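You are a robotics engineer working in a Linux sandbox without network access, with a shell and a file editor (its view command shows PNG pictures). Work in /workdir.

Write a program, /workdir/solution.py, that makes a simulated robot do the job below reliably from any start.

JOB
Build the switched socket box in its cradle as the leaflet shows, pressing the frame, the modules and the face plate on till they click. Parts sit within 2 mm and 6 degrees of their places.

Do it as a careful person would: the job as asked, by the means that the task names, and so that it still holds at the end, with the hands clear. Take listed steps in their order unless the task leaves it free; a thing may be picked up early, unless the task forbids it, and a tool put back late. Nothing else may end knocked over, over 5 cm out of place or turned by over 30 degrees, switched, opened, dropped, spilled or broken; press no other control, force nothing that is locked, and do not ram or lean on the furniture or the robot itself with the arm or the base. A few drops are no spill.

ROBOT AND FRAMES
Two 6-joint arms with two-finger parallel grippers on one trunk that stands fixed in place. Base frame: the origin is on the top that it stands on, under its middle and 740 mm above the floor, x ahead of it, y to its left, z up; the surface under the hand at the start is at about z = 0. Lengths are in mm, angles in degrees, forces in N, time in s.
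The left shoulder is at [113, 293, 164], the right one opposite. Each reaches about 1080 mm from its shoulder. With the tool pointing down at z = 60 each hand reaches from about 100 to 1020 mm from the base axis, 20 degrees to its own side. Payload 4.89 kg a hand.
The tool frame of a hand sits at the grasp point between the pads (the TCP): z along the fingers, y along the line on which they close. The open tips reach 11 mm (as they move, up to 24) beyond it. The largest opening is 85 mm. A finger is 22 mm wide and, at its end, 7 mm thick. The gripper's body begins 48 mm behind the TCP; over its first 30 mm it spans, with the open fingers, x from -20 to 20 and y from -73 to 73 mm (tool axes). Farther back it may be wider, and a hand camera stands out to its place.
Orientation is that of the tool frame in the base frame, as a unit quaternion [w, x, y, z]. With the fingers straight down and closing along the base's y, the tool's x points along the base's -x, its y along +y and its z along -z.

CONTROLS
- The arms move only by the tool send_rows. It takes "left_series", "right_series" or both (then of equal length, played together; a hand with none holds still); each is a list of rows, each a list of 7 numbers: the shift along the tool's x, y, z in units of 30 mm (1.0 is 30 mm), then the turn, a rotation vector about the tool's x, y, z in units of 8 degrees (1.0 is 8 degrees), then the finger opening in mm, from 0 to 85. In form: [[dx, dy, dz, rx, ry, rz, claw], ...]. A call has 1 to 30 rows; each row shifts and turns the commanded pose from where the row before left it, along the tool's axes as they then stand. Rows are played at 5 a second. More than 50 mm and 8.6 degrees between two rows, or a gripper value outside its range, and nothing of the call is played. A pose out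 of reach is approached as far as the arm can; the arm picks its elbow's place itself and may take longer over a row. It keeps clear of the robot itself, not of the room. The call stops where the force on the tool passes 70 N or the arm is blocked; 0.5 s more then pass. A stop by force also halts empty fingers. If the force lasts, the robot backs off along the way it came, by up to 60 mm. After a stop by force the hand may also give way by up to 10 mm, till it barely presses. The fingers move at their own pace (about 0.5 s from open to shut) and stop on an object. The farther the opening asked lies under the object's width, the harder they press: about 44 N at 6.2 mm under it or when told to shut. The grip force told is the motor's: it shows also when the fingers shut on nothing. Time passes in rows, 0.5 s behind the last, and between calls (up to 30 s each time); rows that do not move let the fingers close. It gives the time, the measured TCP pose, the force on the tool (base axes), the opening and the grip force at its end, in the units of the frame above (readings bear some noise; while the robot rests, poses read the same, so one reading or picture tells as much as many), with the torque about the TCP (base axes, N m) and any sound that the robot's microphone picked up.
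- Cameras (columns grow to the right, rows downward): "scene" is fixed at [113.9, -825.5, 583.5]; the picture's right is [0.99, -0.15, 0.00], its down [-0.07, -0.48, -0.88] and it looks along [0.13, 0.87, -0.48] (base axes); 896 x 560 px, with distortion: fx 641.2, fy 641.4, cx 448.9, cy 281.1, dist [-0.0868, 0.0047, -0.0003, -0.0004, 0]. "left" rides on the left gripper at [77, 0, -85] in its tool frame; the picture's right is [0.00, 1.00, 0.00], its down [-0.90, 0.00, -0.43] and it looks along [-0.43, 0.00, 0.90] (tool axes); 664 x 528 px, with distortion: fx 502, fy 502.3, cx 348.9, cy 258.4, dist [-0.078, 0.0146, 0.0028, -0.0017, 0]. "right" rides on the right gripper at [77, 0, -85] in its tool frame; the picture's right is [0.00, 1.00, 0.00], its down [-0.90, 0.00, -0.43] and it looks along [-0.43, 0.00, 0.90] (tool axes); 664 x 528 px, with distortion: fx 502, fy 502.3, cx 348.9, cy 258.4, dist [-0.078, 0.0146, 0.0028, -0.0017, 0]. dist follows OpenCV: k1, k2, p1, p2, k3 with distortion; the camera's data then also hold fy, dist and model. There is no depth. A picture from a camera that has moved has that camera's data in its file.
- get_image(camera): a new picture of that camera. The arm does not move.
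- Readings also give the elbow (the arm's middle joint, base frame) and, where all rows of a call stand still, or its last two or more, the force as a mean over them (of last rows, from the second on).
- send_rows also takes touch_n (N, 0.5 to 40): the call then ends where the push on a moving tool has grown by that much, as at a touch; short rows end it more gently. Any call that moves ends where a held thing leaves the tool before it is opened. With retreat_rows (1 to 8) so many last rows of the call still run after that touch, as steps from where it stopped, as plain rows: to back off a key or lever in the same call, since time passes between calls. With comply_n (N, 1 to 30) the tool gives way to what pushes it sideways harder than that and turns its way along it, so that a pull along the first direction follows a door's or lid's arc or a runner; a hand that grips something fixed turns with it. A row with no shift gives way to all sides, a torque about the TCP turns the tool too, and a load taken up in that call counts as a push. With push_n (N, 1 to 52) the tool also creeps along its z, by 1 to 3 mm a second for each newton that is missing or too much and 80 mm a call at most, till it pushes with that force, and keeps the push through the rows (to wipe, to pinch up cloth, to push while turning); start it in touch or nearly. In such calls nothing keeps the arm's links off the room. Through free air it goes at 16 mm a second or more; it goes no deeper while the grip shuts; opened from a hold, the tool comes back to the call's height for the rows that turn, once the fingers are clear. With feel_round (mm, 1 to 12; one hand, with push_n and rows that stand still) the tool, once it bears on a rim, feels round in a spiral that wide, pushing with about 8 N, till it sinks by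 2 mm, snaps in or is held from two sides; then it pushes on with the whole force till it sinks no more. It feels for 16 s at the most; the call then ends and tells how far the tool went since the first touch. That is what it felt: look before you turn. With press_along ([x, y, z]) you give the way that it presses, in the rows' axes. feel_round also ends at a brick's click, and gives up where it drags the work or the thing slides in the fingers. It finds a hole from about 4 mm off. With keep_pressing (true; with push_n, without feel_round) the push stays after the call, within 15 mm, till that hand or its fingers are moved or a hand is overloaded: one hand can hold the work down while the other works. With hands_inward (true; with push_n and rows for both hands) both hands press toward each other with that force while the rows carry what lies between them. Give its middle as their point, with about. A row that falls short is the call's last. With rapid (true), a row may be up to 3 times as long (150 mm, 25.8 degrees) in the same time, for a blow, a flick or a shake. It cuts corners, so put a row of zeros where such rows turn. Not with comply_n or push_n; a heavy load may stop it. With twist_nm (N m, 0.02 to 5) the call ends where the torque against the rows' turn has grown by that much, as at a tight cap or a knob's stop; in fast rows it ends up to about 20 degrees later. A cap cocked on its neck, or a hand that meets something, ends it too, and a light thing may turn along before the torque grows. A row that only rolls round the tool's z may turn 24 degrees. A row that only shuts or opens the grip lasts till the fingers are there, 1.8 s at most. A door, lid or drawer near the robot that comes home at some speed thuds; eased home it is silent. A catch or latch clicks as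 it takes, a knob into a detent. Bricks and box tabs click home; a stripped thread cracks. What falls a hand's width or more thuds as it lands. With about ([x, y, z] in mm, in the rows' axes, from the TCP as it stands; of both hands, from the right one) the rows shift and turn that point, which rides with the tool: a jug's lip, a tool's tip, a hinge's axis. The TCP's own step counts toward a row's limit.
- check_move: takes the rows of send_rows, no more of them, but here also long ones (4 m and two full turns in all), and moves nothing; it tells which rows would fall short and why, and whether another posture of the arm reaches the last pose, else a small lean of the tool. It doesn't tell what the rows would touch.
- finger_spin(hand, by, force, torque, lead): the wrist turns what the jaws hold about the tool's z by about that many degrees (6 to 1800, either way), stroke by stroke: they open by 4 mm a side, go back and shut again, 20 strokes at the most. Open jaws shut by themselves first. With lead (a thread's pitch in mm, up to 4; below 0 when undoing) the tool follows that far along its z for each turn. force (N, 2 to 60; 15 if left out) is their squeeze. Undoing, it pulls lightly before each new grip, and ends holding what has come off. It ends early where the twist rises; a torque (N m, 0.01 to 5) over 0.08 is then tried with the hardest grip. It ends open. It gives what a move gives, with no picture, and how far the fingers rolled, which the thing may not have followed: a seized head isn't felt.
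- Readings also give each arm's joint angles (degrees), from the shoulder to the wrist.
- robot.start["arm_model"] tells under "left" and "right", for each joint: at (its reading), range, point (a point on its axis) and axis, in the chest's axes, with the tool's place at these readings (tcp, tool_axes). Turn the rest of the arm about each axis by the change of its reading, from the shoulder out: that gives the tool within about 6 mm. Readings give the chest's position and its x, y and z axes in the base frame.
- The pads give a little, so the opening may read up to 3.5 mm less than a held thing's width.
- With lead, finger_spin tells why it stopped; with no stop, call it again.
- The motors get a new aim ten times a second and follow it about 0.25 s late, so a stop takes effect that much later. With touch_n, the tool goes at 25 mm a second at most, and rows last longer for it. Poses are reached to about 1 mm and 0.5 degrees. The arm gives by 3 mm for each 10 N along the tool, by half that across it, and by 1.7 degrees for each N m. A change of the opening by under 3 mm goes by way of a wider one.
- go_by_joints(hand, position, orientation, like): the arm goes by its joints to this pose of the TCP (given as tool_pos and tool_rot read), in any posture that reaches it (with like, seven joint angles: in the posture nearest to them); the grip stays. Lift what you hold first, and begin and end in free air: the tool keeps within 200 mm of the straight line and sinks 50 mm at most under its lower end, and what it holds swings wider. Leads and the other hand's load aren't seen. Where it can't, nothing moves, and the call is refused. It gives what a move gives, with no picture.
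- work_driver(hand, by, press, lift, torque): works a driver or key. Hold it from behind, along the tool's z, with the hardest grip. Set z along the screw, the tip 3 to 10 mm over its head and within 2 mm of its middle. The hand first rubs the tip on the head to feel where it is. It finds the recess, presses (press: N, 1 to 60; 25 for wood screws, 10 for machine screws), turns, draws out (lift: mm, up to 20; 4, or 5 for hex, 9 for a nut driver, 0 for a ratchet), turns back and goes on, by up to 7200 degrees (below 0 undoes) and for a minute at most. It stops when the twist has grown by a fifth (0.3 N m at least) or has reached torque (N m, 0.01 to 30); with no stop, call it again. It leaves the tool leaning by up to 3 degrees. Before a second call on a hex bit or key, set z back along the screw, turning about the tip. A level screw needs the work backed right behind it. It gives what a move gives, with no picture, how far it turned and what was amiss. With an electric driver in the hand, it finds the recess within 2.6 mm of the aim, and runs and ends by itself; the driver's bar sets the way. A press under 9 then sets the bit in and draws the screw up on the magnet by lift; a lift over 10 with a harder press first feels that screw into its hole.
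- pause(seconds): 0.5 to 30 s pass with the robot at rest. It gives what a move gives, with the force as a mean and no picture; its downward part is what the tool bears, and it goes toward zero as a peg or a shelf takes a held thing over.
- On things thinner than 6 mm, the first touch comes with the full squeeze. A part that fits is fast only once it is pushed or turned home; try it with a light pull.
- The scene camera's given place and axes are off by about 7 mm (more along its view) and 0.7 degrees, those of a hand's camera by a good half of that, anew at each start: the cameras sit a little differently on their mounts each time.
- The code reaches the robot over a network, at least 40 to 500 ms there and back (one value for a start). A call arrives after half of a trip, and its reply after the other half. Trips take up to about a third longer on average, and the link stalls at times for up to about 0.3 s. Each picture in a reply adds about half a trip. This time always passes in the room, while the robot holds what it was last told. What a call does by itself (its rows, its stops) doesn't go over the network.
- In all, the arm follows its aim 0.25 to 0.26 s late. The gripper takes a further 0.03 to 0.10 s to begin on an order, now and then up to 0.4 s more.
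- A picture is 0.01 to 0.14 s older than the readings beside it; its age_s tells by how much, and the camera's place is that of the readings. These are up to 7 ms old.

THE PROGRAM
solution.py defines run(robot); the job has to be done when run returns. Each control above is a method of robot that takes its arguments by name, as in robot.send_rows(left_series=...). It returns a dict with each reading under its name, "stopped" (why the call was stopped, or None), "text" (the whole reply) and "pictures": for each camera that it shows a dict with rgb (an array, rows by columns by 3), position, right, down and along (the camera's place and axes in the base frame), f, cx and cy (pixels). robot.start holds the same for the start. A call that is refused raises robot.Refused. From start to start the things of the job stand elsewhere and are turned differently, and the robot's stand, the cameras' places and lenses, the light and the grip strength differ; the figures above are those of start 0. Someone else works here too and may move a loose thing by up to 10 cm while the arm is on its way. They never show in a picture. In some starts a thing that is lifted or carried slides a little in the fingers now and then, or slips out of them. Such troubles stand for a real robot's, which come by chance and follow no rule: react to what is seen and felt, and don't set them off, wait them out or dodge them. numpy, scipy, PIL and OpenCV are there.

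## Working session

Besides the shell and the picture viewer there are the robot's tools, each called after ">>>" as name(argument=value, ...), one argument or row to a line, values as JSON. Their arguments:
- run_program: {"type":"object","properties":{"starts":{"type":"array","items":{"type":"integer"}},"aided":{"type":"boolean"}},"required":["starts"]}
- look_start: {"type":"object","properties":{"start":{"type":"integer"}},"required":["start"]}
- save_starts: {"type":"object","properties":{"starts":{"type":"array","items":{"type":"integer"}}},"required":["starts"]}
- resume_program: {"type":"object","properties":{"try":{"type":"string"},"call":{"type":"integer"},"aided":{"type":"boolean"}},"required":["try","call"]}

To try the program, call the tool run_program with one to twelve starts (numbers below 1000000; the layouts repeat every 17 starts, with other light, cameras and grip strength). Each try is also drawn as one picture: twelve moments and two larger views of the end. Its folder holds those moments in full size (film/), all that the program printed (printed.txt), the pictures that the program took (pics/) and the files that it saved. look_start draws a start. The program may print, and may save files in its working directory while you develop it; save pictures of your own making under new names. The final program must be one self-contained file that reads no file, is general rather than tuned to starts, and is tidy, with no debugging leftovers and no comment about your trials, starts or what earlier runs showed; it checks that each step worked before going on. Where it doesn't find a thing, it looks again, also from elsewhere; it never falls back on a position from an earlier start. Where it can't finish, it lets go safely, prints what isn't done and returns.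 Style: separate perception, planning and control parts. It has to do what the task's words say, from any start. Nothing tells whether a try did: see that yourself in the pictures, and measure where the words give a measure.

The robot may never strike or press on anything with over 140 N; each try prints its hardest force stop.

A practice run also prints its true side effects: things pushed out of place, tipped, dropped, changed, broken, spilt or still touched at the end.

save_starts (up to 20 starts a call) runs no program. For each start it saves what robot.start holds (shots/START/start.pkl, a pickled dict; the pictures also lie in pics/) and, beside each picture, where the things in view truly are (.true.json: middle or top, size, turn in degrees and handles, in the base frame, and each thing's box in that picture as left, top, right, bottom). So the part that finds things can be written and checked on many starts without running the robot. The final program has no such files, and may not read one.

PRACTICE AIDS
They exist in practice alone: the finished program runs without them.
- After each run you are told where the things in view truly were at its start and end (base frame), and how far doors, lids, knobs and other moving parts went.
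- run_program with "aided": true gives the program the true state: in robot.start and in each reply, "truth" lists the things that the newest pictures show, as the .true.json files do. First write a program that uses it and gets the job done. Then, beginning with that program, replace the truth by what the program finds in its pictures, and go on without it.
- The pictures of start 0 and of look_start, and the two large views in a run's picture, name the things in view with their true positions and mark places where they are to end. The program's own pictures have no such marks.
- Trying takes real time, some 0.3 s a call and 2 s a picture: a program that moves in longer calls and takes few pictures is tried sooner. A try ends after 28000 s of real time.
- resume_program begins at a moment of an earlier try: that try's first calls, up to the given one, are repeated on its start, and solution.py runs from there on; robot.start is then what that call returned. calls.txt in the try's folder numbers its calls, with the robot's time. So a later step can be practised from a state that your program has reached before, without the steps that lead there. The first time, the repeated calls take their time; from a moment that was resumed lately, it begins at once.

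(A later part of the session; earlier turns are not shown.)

View /tmp/a.png

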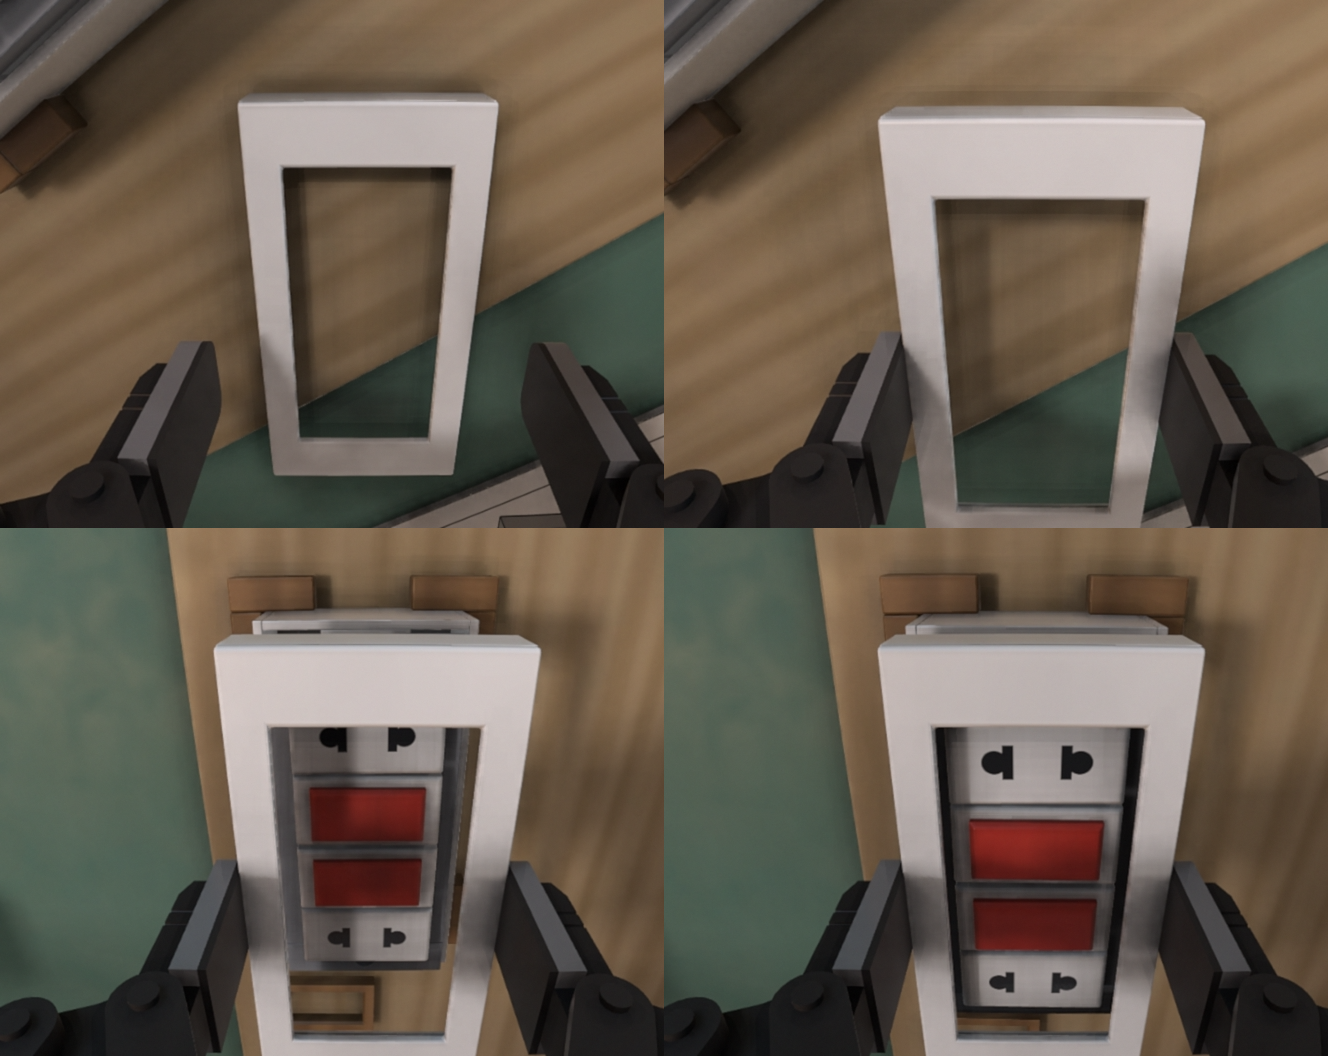

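```bash
cd /workdir/dev; cat src/45_hands.py src/25_bench.py
```

```text
# ======================================================================================
# Control: both hands and what they can do
# ======================================================================================

PARKED = np.array([-120.0, -5.0, 90.0, 85.0, 90.0, -30.0])
ALONG_PADS = np.array([1.0, 0.0, 1.0, 0.0, 1.0, 0.0])
SQUEEZE = 12.0
HOVER = 22.0
GUARD = {"step": 5.0, "touch_n": 6.0}


class Hands:
    """Both arms, of which one works while the other waits out of its way."""

    def __init__(self, robot):
        self.arm, self.other = Arm(robot, "left"), Arm(robot, "right")
        self.bench = Bench([arm.kinematics.foot for arm in (self.arm, self.other)])
        self.hold, self.trail = None, []

    def space(self, arm=None):
        """The space of the working arm, or that of the other one once they have changed over."""
        arm = arm or self.arm
        idle, joints = (self.other, self.other.joints) if arm is self.arm else (self.arm, PARKED)
        tool, links = idle.kinematics.forward(joints)
        spheres = np.vstack([links, hand_spheres(tool, 85.0)[::4]]) + (0.0, 0.0, 0.0, BETWEEN_ARMS)
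        return Space(arm.kinematics, bench_blocks(self.bench), np.vstack([beads(TRUNK), spheres]))

    def outline(self, opening):
        """The fingers' opening and the load that a move has to leave room for."""
        return (opening, None) if self.hold is None else (self.hold.width, load_spheres(self.hold))

    def clicked(self):
        """Whether a click was heard since the last part was picked up."""
        return self.arm.heard_click or self.other.heard_click

    def grips(self):
        return self.hold is not None and abs(self.arm.opening - self.hold.width) < 3.6

    def spot_under_hold(self):
        return apply(self.arm.tool @ self.hold.pose, self.hold.kind.shape.middle) * (1.0, 1.0, 0.0)

    def check_hold(self):
        if self.hold is not None and not self.grips():
            raise Setback(f"the {self.hold.kind.name} has slipped out of the fingers")

    def travel(self, goal, opening=85.0, onward=()):
        """Takes the hand to a pose through free air, if it could go on from there through more poses; tells whether it got there."""
        arm = self.arm
        if gap(arm.aim, arm.tool)[0] > 2.5:
            arm.aim = arm.tool
        if self.hold is None:
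            arm.claw = opening
        space, start = self.space(), arm.aim
        for way in (space, space.eased()):
            for path in itertools.islice(routes(way, start, goal, *self.outline(opening)), 3):
                if arm.can_follow([*path, *onward]):
                    return self.take(path)
                if onward and arm.can_follow(path):
                    return False
        return False

    def take(self, path):
        """Follows a free path; where something stops the hand, it goes back. Tells whether it got through."""
        if self.arm.follow(path, step=45.0 if self.hold is None else 30.0):
            self.trail.append(path)
            return True
        self.check_hold()
        self.arm.go_back(path)
        return False

    def approach(self, goal, way, short, opening=85.0):
        """Takes the hand toward a pose in close quarters, at last gently along a direction, and stops short; tells if there was a way."""
        space = self.space()
        stages = [shift(*(-back * way)) @ goal for back in short + np.arange(0.0, 90.0, 8.0)]
        entry = next((stage for stage in stages if space.allows(stage, *self.outline(opening), margin=9.0)), None)
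        if entry is None or not self.travel(entry, opening, [goal]):
            return False
        if not (self.arm.settle(entry, 3.0) and self.arm.settle(stages[0], 2.0, **GUARD)):
            self.check_hold()
            raise Setback("the hand met something on its way in")
        return True

    def rise(self):
        """Lifts the hand out of close quarters, or else draws it back, till the fingers have room to open."""
        arm, space = self.arm, self.space()
        outlines = [self.outline(opening) for opening in (round(arm.opening), 85.0)]
        moves = (shift(*(distance * way)) for way in (UP, -arm.tool[:3, 2]) for distance in np.arange(0.0, 100.0, 8.0))
        clear = (move for move in moves if all(space.allows(move @ arm.tool, *outline, margin=12.0) for outline in outlines))
        move = next(clear, shift(z=60.0))
        if move[:3, 3].any() and not arm.follow([move @ arm.aim], step=10.0) and self.hold is not None:
            self.check_hold()
            raise Setback(f"the {self.hold.kind.name} did not come along")

    def draw_in(self):
        """Takes both hands up and back from wherever they start, and parks one."""
        for arm in (self.arm, self.other):
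            raised = shift(z=max(390.0 - arm.aim[2, 3], 0.0)) @ arm.aim
            arm.follow([raised, drawn_in(arm.kinematics, raised)])
        self.change_over()

    def change_over(self):
        """Parks the working arm, if need be after going back the way it came, and takes the other."""
        while not self.travel(self.arm.kinematics.forward(PARKED)[0]):
            if not self.trail or gap(self.trail[-1][-1], self.arm.aim)[0] > 5.0:
                raise Setback("the arm found no way to its parking place")
            self.arm.follow(self.trail.pop()[::-1])
        self.arm, self.other = self.other, self.arm

    def look_at(self, target, distance, leans, yaws=range(0, 360, 15)):
        """A view of a point from a distance, or None if the hand has no place for it."""
        tools = viewpoints(self.space(), self.bench.scene(), target, distance, leans, self.arm.mount, self.arm.tool, yaws)
        return self.arm.look() if any(map(self.travel, itertools.islice(tools, 5))) else None

    def look_around(self, target, distance):
        """Up to two views of a point from different sides."""
        first = self.look_at(target, distance, (30.0, 15.0, 45.0, 0.0))
        if first is None:
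            return []
        yaw = heading(first.pose[:3, 2])
        second = (self.look_at(target, distance, (40.0, 25.0), yaw + np.array([-110.0, -90.0, -70.0, 70.0, 90.0, 110.0]))
                  or self.look_at(target, distance + 30.0, (45.0, 5.0), yaw + np.array([-45.0, -20.0, 0.0, 20.0, 45.0])))
        return [first] if second is None else [first, second]

    def watch_hold(self):
        """Measures how the part sits in the fingers now, and gives the view."""
        self.check_hold()
        view = self.arm.look()
        self.bench.track_hold(view, self.hold)
        return view

    def pick(self, part, grasp):
        """Picks a part up; tells whether there was a way to it."""
        arm, around = self.arm, grasp.pose @ shift(y=grasp.aside)
        goal = part.pose @ around
        if not self.approach(goal, goal[:3, 2], APPROACH, grasp.gape):
            return False
        part.inspected = False
        if not self.bench.track_part(arm.look(), part):
            raise Setback(f"the {part.kind.name} no longer lies where it was seen")
        goal = part.pose @ around
        if not (arm.settle(goal @ shift(z=-APPROACH), 1.2, **GUARD) and arm.settle(goal, 0.7, **GUARD)):
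            if gap(arm.tool, goal)[0] > 2.0:
                raise Setback(f"the fingers met something at the {part.kind.name}")
            arm.lift(1.0)
        miss = twist(untwist(inverse(arm.tool) @ goal) * ALONG_PADS)
        arm.set_claw(grasp.width - SQUEEZE)
        if abs(arm.opening - grasp.width) > 3.0:
            arm.set_claw(grasp.gape)
            raise Setback(f"the fingers did not close on the {part.kind.name}")
        self.hold = Hold(part.kind, miss @ inverse(grasp.pose) @ turn("z", grasp.flip), grasp.width)
        self.arm.heard_click = self.other.heard_click = False
        self.bench.forget(part)
        self.rise()
        self.watch_hold()
        return True

    def slide(self, part, path):
        """Presses the shut finger tips on a part and slides it along a path; tells whether there was a way to it."""
        arm = self.arm
        if not self.approach(path[0], -UP, APPROACH, 0.0):
            return False
        part.inspected = False
        if not arm.settle(shift(z=5.0) @ path[0], 0.7, **GUARD) or arm.lift(-9.0, step=1.5, touch_n=3.0):
            part.failures += 1
            raise Setback(f"the {part.kind.name} does not lie as it was seen")
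        arm.follow([stage @ inverse(path[0]) @ arm.aim for stage in path], push_n=5.0)
        part.pose, arm.aim = path[-1] @ inverse(path[0]) @ part.pose, arm.tool
        self.rise()
        return True

    def let_go(self, clearance, back=0.0):
        """Opens the fingers by a clearance, draws them back some way and lifts them away."""
        self.arm.set_claw(self.hold.width + clearance)
        self.hold = None
        if back:
            self.arm.follow([self.arm.aim @ shift(z=-back)], step=10.0)
        self.rise()

    def set_down(self):
        """Sets the held part down right where it is."""
        self.arm.lift(-self.arm.tool[2, 3], step=5.0, touch_n=3.0)
        self.bench.miss(self.hold.kind, self.spot_under_hold())
        self.let_go(RELEASE_GAP)

    def lay_down(self, rest):
        """Lays the held part on a free spot in one of its ways of lying; tells whether there was a way to one."""
        arm, hold = self.arm, self.hold
        spots = free_spots(self.bench, hold.kind, (arm.tool @ hold.pose)[:3, 3])
        for place in itertools.islice(resting_places(self.space(), spots, hold, rest, arm.tool), 12):
            if self.approach(place @ inverse(hold.pose), -UP, 12.0):
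                self.watch_hold()
                arm.lift(-20.0, step=1.5, touch_n=3.0)
                self.bench.note(Sighting(hold.kind, place, 0.5, 0.5, 1.0, 0.0))
                self.let_go(2 * RELEASE_GAP, WAY_IN)
                return True
        return False

    def over_seat(self, step, height):
        """The tool's pose with the held part at a height over a step's seat."""
        return self.bench.seat(step) @ shift(z=height) @ inverse(self.hold.pose)

    def height_over_seat(self, step):
        return self.arm.tool[2, 3] - self.over_seat(step, 0.0)[2, 3]

    def line_up(self, step, height):
        """Brings the held part to a height over its seat and corrects by sight till it stands there."""
        arm = self.arm
        for _ in range(3):
            free = arm.settle(self.over_seat(step, height), 1.0, **GUARD)
            if not free:
                self.check_hold()
                arm.lift(4.0)
            self.watch_box()
            if free and gap(self.over_seat(step, height), arm.tool)[0] < 2.0:
                break
        if not arm.settle(self.over_seat(step, height), **GUARD):
            self.check_hold()
            raise Setback(f"something is in the way of the {self.hold.kind.name}")

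    def watch_box(self):
        """Measures both the held part and the box under it."""
        view = self.watch_hold()
        if not self.bench.track_shell(view, [(self.hold.kind.shape, view.tool @ self.hold.pose)]):
            self.bench.located = False
            raise Setback("the box no longer stands where it was")

    def insert(self, step):
        """Puts the held part into a step's seat and presses it on."""
        arm, kind = self.arm, self.hold.kind

        def entered():
            return self.clicked() or self.height_over_seat(step) < kind.entered

        if not self.approach(self.over_seat(step, 0.0), -UP, kind.lead_in + HOVER):
            raise Setback(f"there is no way to the box with the {kind.name}")
        self.bench.begun.add(step)
        self.watch_box()
        for attempt in range(4):
            self.line_up(step, kind.lead_in + 3.5)
            arm.lift(-kind.lead_in - 8.0, step=2.0, touch_n=5.0)
            if attempt and not entered():
                self.check_hold()
                arm.feel_for_opening()
            if entered():
                break
            self.check_hold()
            arm.lift(kind.lead_in + 3.5 - self.height_over_seat(step), step=4.0)
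        else:
            raise Setback(f"the {kind.name} does not go into its place")
        if kind.snaps and self.grips():
            arm.lift(-7.0 - self.height_over_seat(step), step=1.5, touch_n=16.0)
        self.let_go(RELEASE_GAP)

    def press(self, step):
        """Presses a part that lies in its place home with the finger tips; tells whether it went all the way."""
        arm, kind = self.arm, LEAFLET_STEPS[step][0]
        for goal in pressing_poses(self.space(), step, self.bench.seat(step), arm.tool):
            if self.approach(goal, -UP, kind.lead_in + 6.0, kind.press_opening):
                arm.settle(shift(z=kind.lead_in + 6.0) @ goal, 0.8, **GUARD)
                touched = not arm.go(shift(z=-12.0) @ goal, step=1.5, touch_n=26.0 if kind.snaps else 8.0)
                home = touched and abs(arm.tool[2, 3] - goal[2, 3]) < 1.2
                if arm.opening > kind.press_opening + 2.5:
                    arm.set_claw(arm.opening + RELEASE_GAP)
                self.rise()
                return home
        raise Setback(f"there is no way to press on the {kind.name}")

    def come_free(self):
        """Gets the hand empty and into free air, whatever went before; gives the spot over which a part was lost, if one was."""
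        lost = None
        if self.hold is not None and not self.grips():
            lost = self.spot_under_hold()
            self.bench.miss(self.hold.kind, lost)
            self.hold = None
        self.rise()
        if self.hold is not None:
            placed = self.watch_hold().tool @ self.hold.pose
            if not self.lay_down(min(self.hold.kind.ways_to_lie, key=lambda rest: angle_between(rest[2, :3], placed[2, :3]))):
                self.set_down()
        return lost

    def withdraw(self):
        """Sets down what may still be held and takes the hand away from the work."""
        if self.grips():
            self.set_down()
        self.hold = None
        self.rise()
        if not self.travel(drawn_in(self.arm.kinematics, shift(z=300.0 - self.arm.aim[2, 3]) @ self.arm.aim)):
            self.arm.lift(max(200.0 - self.arm.aim[2, 3], 0.0))


# ======================================================================================
# Perception: what is known about the bench
# ======================================================================================

AS_SEEN = np.array([2.0, 2.0, 0.7, 0.7, 0.7, 3.0])
AS_TAKEN = np.array([1.2, 1.2, 0.5, 0.4, 0.5, 0.7])
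STILL_IN_FINGERS = np.array([0.15, 0.15, 0.1, 0.1, 0.2, 0.1])
SLID_IN_FINGERS = np.array([3.0, 0.7, 3.0, 0.7, 6.0, 0.7])
SLIDES = [(0.0, 0.0, 0.0), (0.0, 3.0, 0.0), (0.0, 6.0, 0.0), (3.0, 0.0, 0.0), (-3.0, 0.0, 0.0), (0.0, 1.5, 8.0), (0.0, 1.5, -8.0)]
SHELL_PLAY = np.array([1.5, 1.5, 0.2, 0.05, 0.05, 0.7])
BOARD_PUSHED = np.array([8.0, 8.0, 0.2, 0.05, 0.05, 3.0])
NEAR_SEAT = np.array([1.5, 1.5, 2.0, 3.0, 3.0, 3.0])
OVER_SEAT = np.array([2.0, 2.0, 3.5, 7.0, 7.0, 4.0])
CLEAR_EDGES = 0.45
SEATED, ENTERED, ASTRAY = range(3)
TRUNK = [((0.0, 0.0, 0.0), (0.0, 0.0, 45.0), 55.0),
         ((48.0, 0.0, 90.0), (-80.0, 0.0, 90.0), 36.0),
         ((0.0, 0.0, 50.0), (-200.0, 0.0, 1000.0), 30.0)]


@dataclass
class Hold:
    """A part in the fingers: its pose in the tool frame and its width between the pads."""
    kind: Kind
    pose: np.ndarray
    width: float
    seen: bool = False


def same_place(first, second):
    """Whether two sightings exclude each other. A small part that is clearly seen may lie within a big one."""
    small, big = sorted(part.kind.shape.half.max() for part in (first, second))
    if big > 2.5 * small and min(first.edges, second.edges) > CLEAR_EDGES:
        return False
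    return any(np.all(np.abs(apply(inverse(one.pose), other.middle) - one.kind.shape.middle) < one.kind.shape.half + 5.0)
               for one, other in ((first, second), (second, first)))


class Bench:
    """Where the fixed things stand, how far the steps are, where the loose parts lie, where some were lost and where none is."""

    def __init__(self, feet):
        self.shell = self.board_turn = self.leaflet = None
        self.located = False
        self.begun, self.done, self.fallen = set(), set(), set()
        self.loose, self.hints, self.dismissed = [], [], []
        columns = TRUNK + [((*foot[:2], 0.0), (*foot[:2], 200.0), 85.0) for foot in feet]
        self.robot = Shape([(np.vstack([disc(x, y, radius, (max(z - radius / 2, 0.0), z + radius / 2)) for x, y, z in ends]), UNKNOWN)
                            for *ends, radius in columns])

    @property
    def board(self):
        return None if self.board_turn is None else on_board(self.shell) @ self.board_turn

    @property
    def box(self):
        return box_shape(tuple(sorted(self.done)))

    def kinds_left(self):
        """The kinds that are still to be fitted, each with the poses in which it may have come to lean on the box."""
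        return {kind: kind.leanings if kind in self.fallen else [] for step, (kind, _) in enumerate(LEAFLET_STEPS) if step not in self.done}

    def seat(self, step):
        return self.shell @ LEAFLET_STEPS[step][1]

    def surroundings(self):
        things = [(BOARD, self.board), (self.robot, np.eye(4)), (LEAFLET, self.leaflet)]
        return [(shape, placed) for shape, placed in things if placed is not None]

    def scene(self):
        """Everything but the loose parts, as shapes with their poses."""
        return self.surroundings() + ([] if self.shell is None else [(self.box, self.shell)])

    def full_scene(self, but=None, edges=CLEAR_EDGES):
        """The scene together with those loose parts that were seen clearly enough."""
        return self.scene() + [(part.kind.shape, part.pose) for part in self.loose if part is not but and part.edges > edges]

    def on_table(self, spot):
        before_leaflet = self.leaflet is None or apply(inverse(self.leaflet), spot)[0] < 170.0
        return spot[0] > -70.0 and abs(spot[1]) < 650.0 and before_leaflet

    def forget(self, part):
        self.loose = [other for other in self.loose if not same_place(other, part)]

    def note(self, part):
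        """Enters a loose part, in the place of whatever was thought to lie there."""
        part.failures = max(other.failures for other in self.loose + [part] if same_place(other, part))
        self.forget(part)
        self.loose.append(part)

    def on_box(self, part):
        return bool(np.all(np.abs(apply(inverse(self.shell), part.middle)[:2]) < SHELL.shape.half[:2] + 8.0))

    def miss(self, kind, spot):
        """Notes that a part has gone missing about a spot, and whether its kind may thus lie in or on the box."""
        self.hints.append(spot)
        if np.linalg.norm((spot - self.shell[:3, 3])[:2]) < 130.0:
            self.fallen.update(MODULES if kind in MODULES else [kind])

    def likeliest(self, kind):
        """The most promising part to take up for a kind, which may be a module that lies in the way or is hard to tell."""
        def promise(part):
            return part.clarity + 0.2 * (part.tilt < 45.0) + (part.kind is kind) + 3.0 * self.on_box(part) - part.failures

        def alike(part):
            return kind in MODULES and part.kind in MODULES and (part.tilt > 45.0 or self.on_box(part))

        return max((part for part in self.loose if part.share > 0.4 and (part.kind is kind or alike(part))), key=promise, default=None)

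    def plausible(self, part):
        """Whether a sighting is worth keeping: not unclear where a close look has shown no part, nor on the box without a cause."""
        dismissed = part.edges < CLEAR_EDGES and any(np.linalg.norm(part.middle - spot) < 35.0 for spot in self.dismissed)
        return part.middle[2] < 80.0 and part.edges > 0.08 and not dismissed and (part.kind in self.fallen or not self.on_box(part))

    def take_in(self, view):
        """Brings the list of loose parts up to date with a view."""
        evidence = Evidence(view, self.scene())
        for part in self.loose:
            if view.inside(view.project(part.middle)):
                colours, share = agreement(evidence, part.kind.shape, part.pose)
                if share > 0.5 and colours < -0.1:
                    self.forget(part)
        for part in find_parts(view, self.scene(), self.kinds_left(), self.on_table):
            rivals = [other for other in self.loose if same_place(other, part) and other.kind in self.kinds_left()]
            if self.plausible(part) and all(part.clarity > other.clarity for other in rivals):
                self.note(part)

    def examine(self, views, part):
        """Replaces a sighting by what close views show at its place."""
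        for view in views:
            self.take_in(view)
        self.forget(part)
        seen = scrutinise([Evidence(view, self.full_scene()) for view in views], part, self.kinds_left())
        if seen is not None and seen.borne_out:
            self.note(replace(seen, inspected=True, failures=part.failures))
            return
        self.dismissed.append(part.middle)
        if part.edges > CLEAR_EDGES:
            self.miss(part.kind, part.middle)

    def track_part(self, view, part):
        """Corrects a loose part's pose by a view, unless it is hidden; tells whether it may still lie there."""
        evidence = Evidence(view, self.full_scene(part))
        if agreement(evidence, part.kind.shape, part.pose)[1] < 0.4:
            return True
        seen = measure([evidence], part.kind, part.pose, AS_SEEN)
        if seen.borne_out:
            part.pose = seen.pose
        return seen.borne_out

    def track_shell(self, view, others=()):
        """Follows the shell within its play in the cradle, or a small push of the board; tells whether it was seen."""
        scene = [*self.surroundings(), *others]
        placed, edges = fit_edges([view], self.box, self.shell, scene, on_board(self.shell), SHELL_PLAY)
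        if edges < CLEAR_EDGES:
            rough = fit_colours([Evidence(view, scene)], self.box, on_board(self.shell), BOARD_PUSHED)
            pushed = fit_edges([view], self.box, rough, scene, on_board(rough), SHELL_PLAY)
            placed, edges = max((placed, edges), pushed, key=lambda fit: fit[1])
        if edges > 0.33:
            self.shell = placed
        return edges > 0.33

    def track_hold(self, view, hold):
        """Follows how a part sits in the fingers: as it was taken or last seen, unless it has clearly slid."""
        shape, scene, expected = hold.kind.shape, self.scene(), view.tool @ hold.pose
        sigmas, reaches = (STILL_IN_FINGERS, (2.0, 1.5)) if hold.seen else (AS_TAKEN, (6.0, 4.0, 2.5, 1.5))
        placed, edges = fit_edges([view], shape, expected, scene, expected, sigmas, reaches, view.tool)
        pads = view.tool @ shift(z=tip_depth(hold.width) - 4.0)
        starts = [pads @ shift(x, 0.0, z) @ turn("y", pitch) @ inverse(pads) @ expected for x, z, pitch in SLIDES]
        slid, quality = max((fit_edges([view], shape, start, scene, expected, SLID_IN_FINGERS, (7.0, 3.0, 1.5), view.tool)
                             for start in starts), key=lambda fit: fit[1])
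        if quality > edges + 0.12:
            placed, edges = slid, quality
        if edges > 0.3:
            hold.pose, hold.seen = inverse(view.tool) @ placed, True

    def state_of(self, views, step):
        """Whether the views show a step's part in its seat, on its way into it, or not there; and the best sighting of it."""
        kind, seat = LEAFLET_STEPS[step][0], self.seat(step)
        scene = self.surroundings() + [(box_shape(tuple(sorted(self.done - {step}))), self.shell)]
        evidences = [Evidence(view, scene) for view in views]
        seen = measure(evidences, kind, seat, NEAR_SEAT)
        for share in (0.25, 0.6, 0.9):
            higher = measure(evidences, kind, shift(z=share * kind.lead_in) @ seat, OVER_SEAT)
            seen = higher if higher.merit > seen.merit + 0.05 else seen
        seen = right_way_round(evidences, seen) if kind is FRAME else seen
        offset = untwist(inverse(seat @ shift(*kind.shape.middle)) @ seen.pose @ shift(*kind.shape.middle))
        sideways, tilt = np.hypot(*offset[:2]), np.hypot(*offset[3:5])
        if not seen.borne_out or sideways > 3.0 or tilt > 15.0 or abs(offset[5]) > 7.0:
            return ASTRAY, seen
        return SEATED if np.linalg.norm(offset[:3]) < 1.9 and offset[2] < 1.2 and tilt < 4.5 else ENTERED, seen
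```

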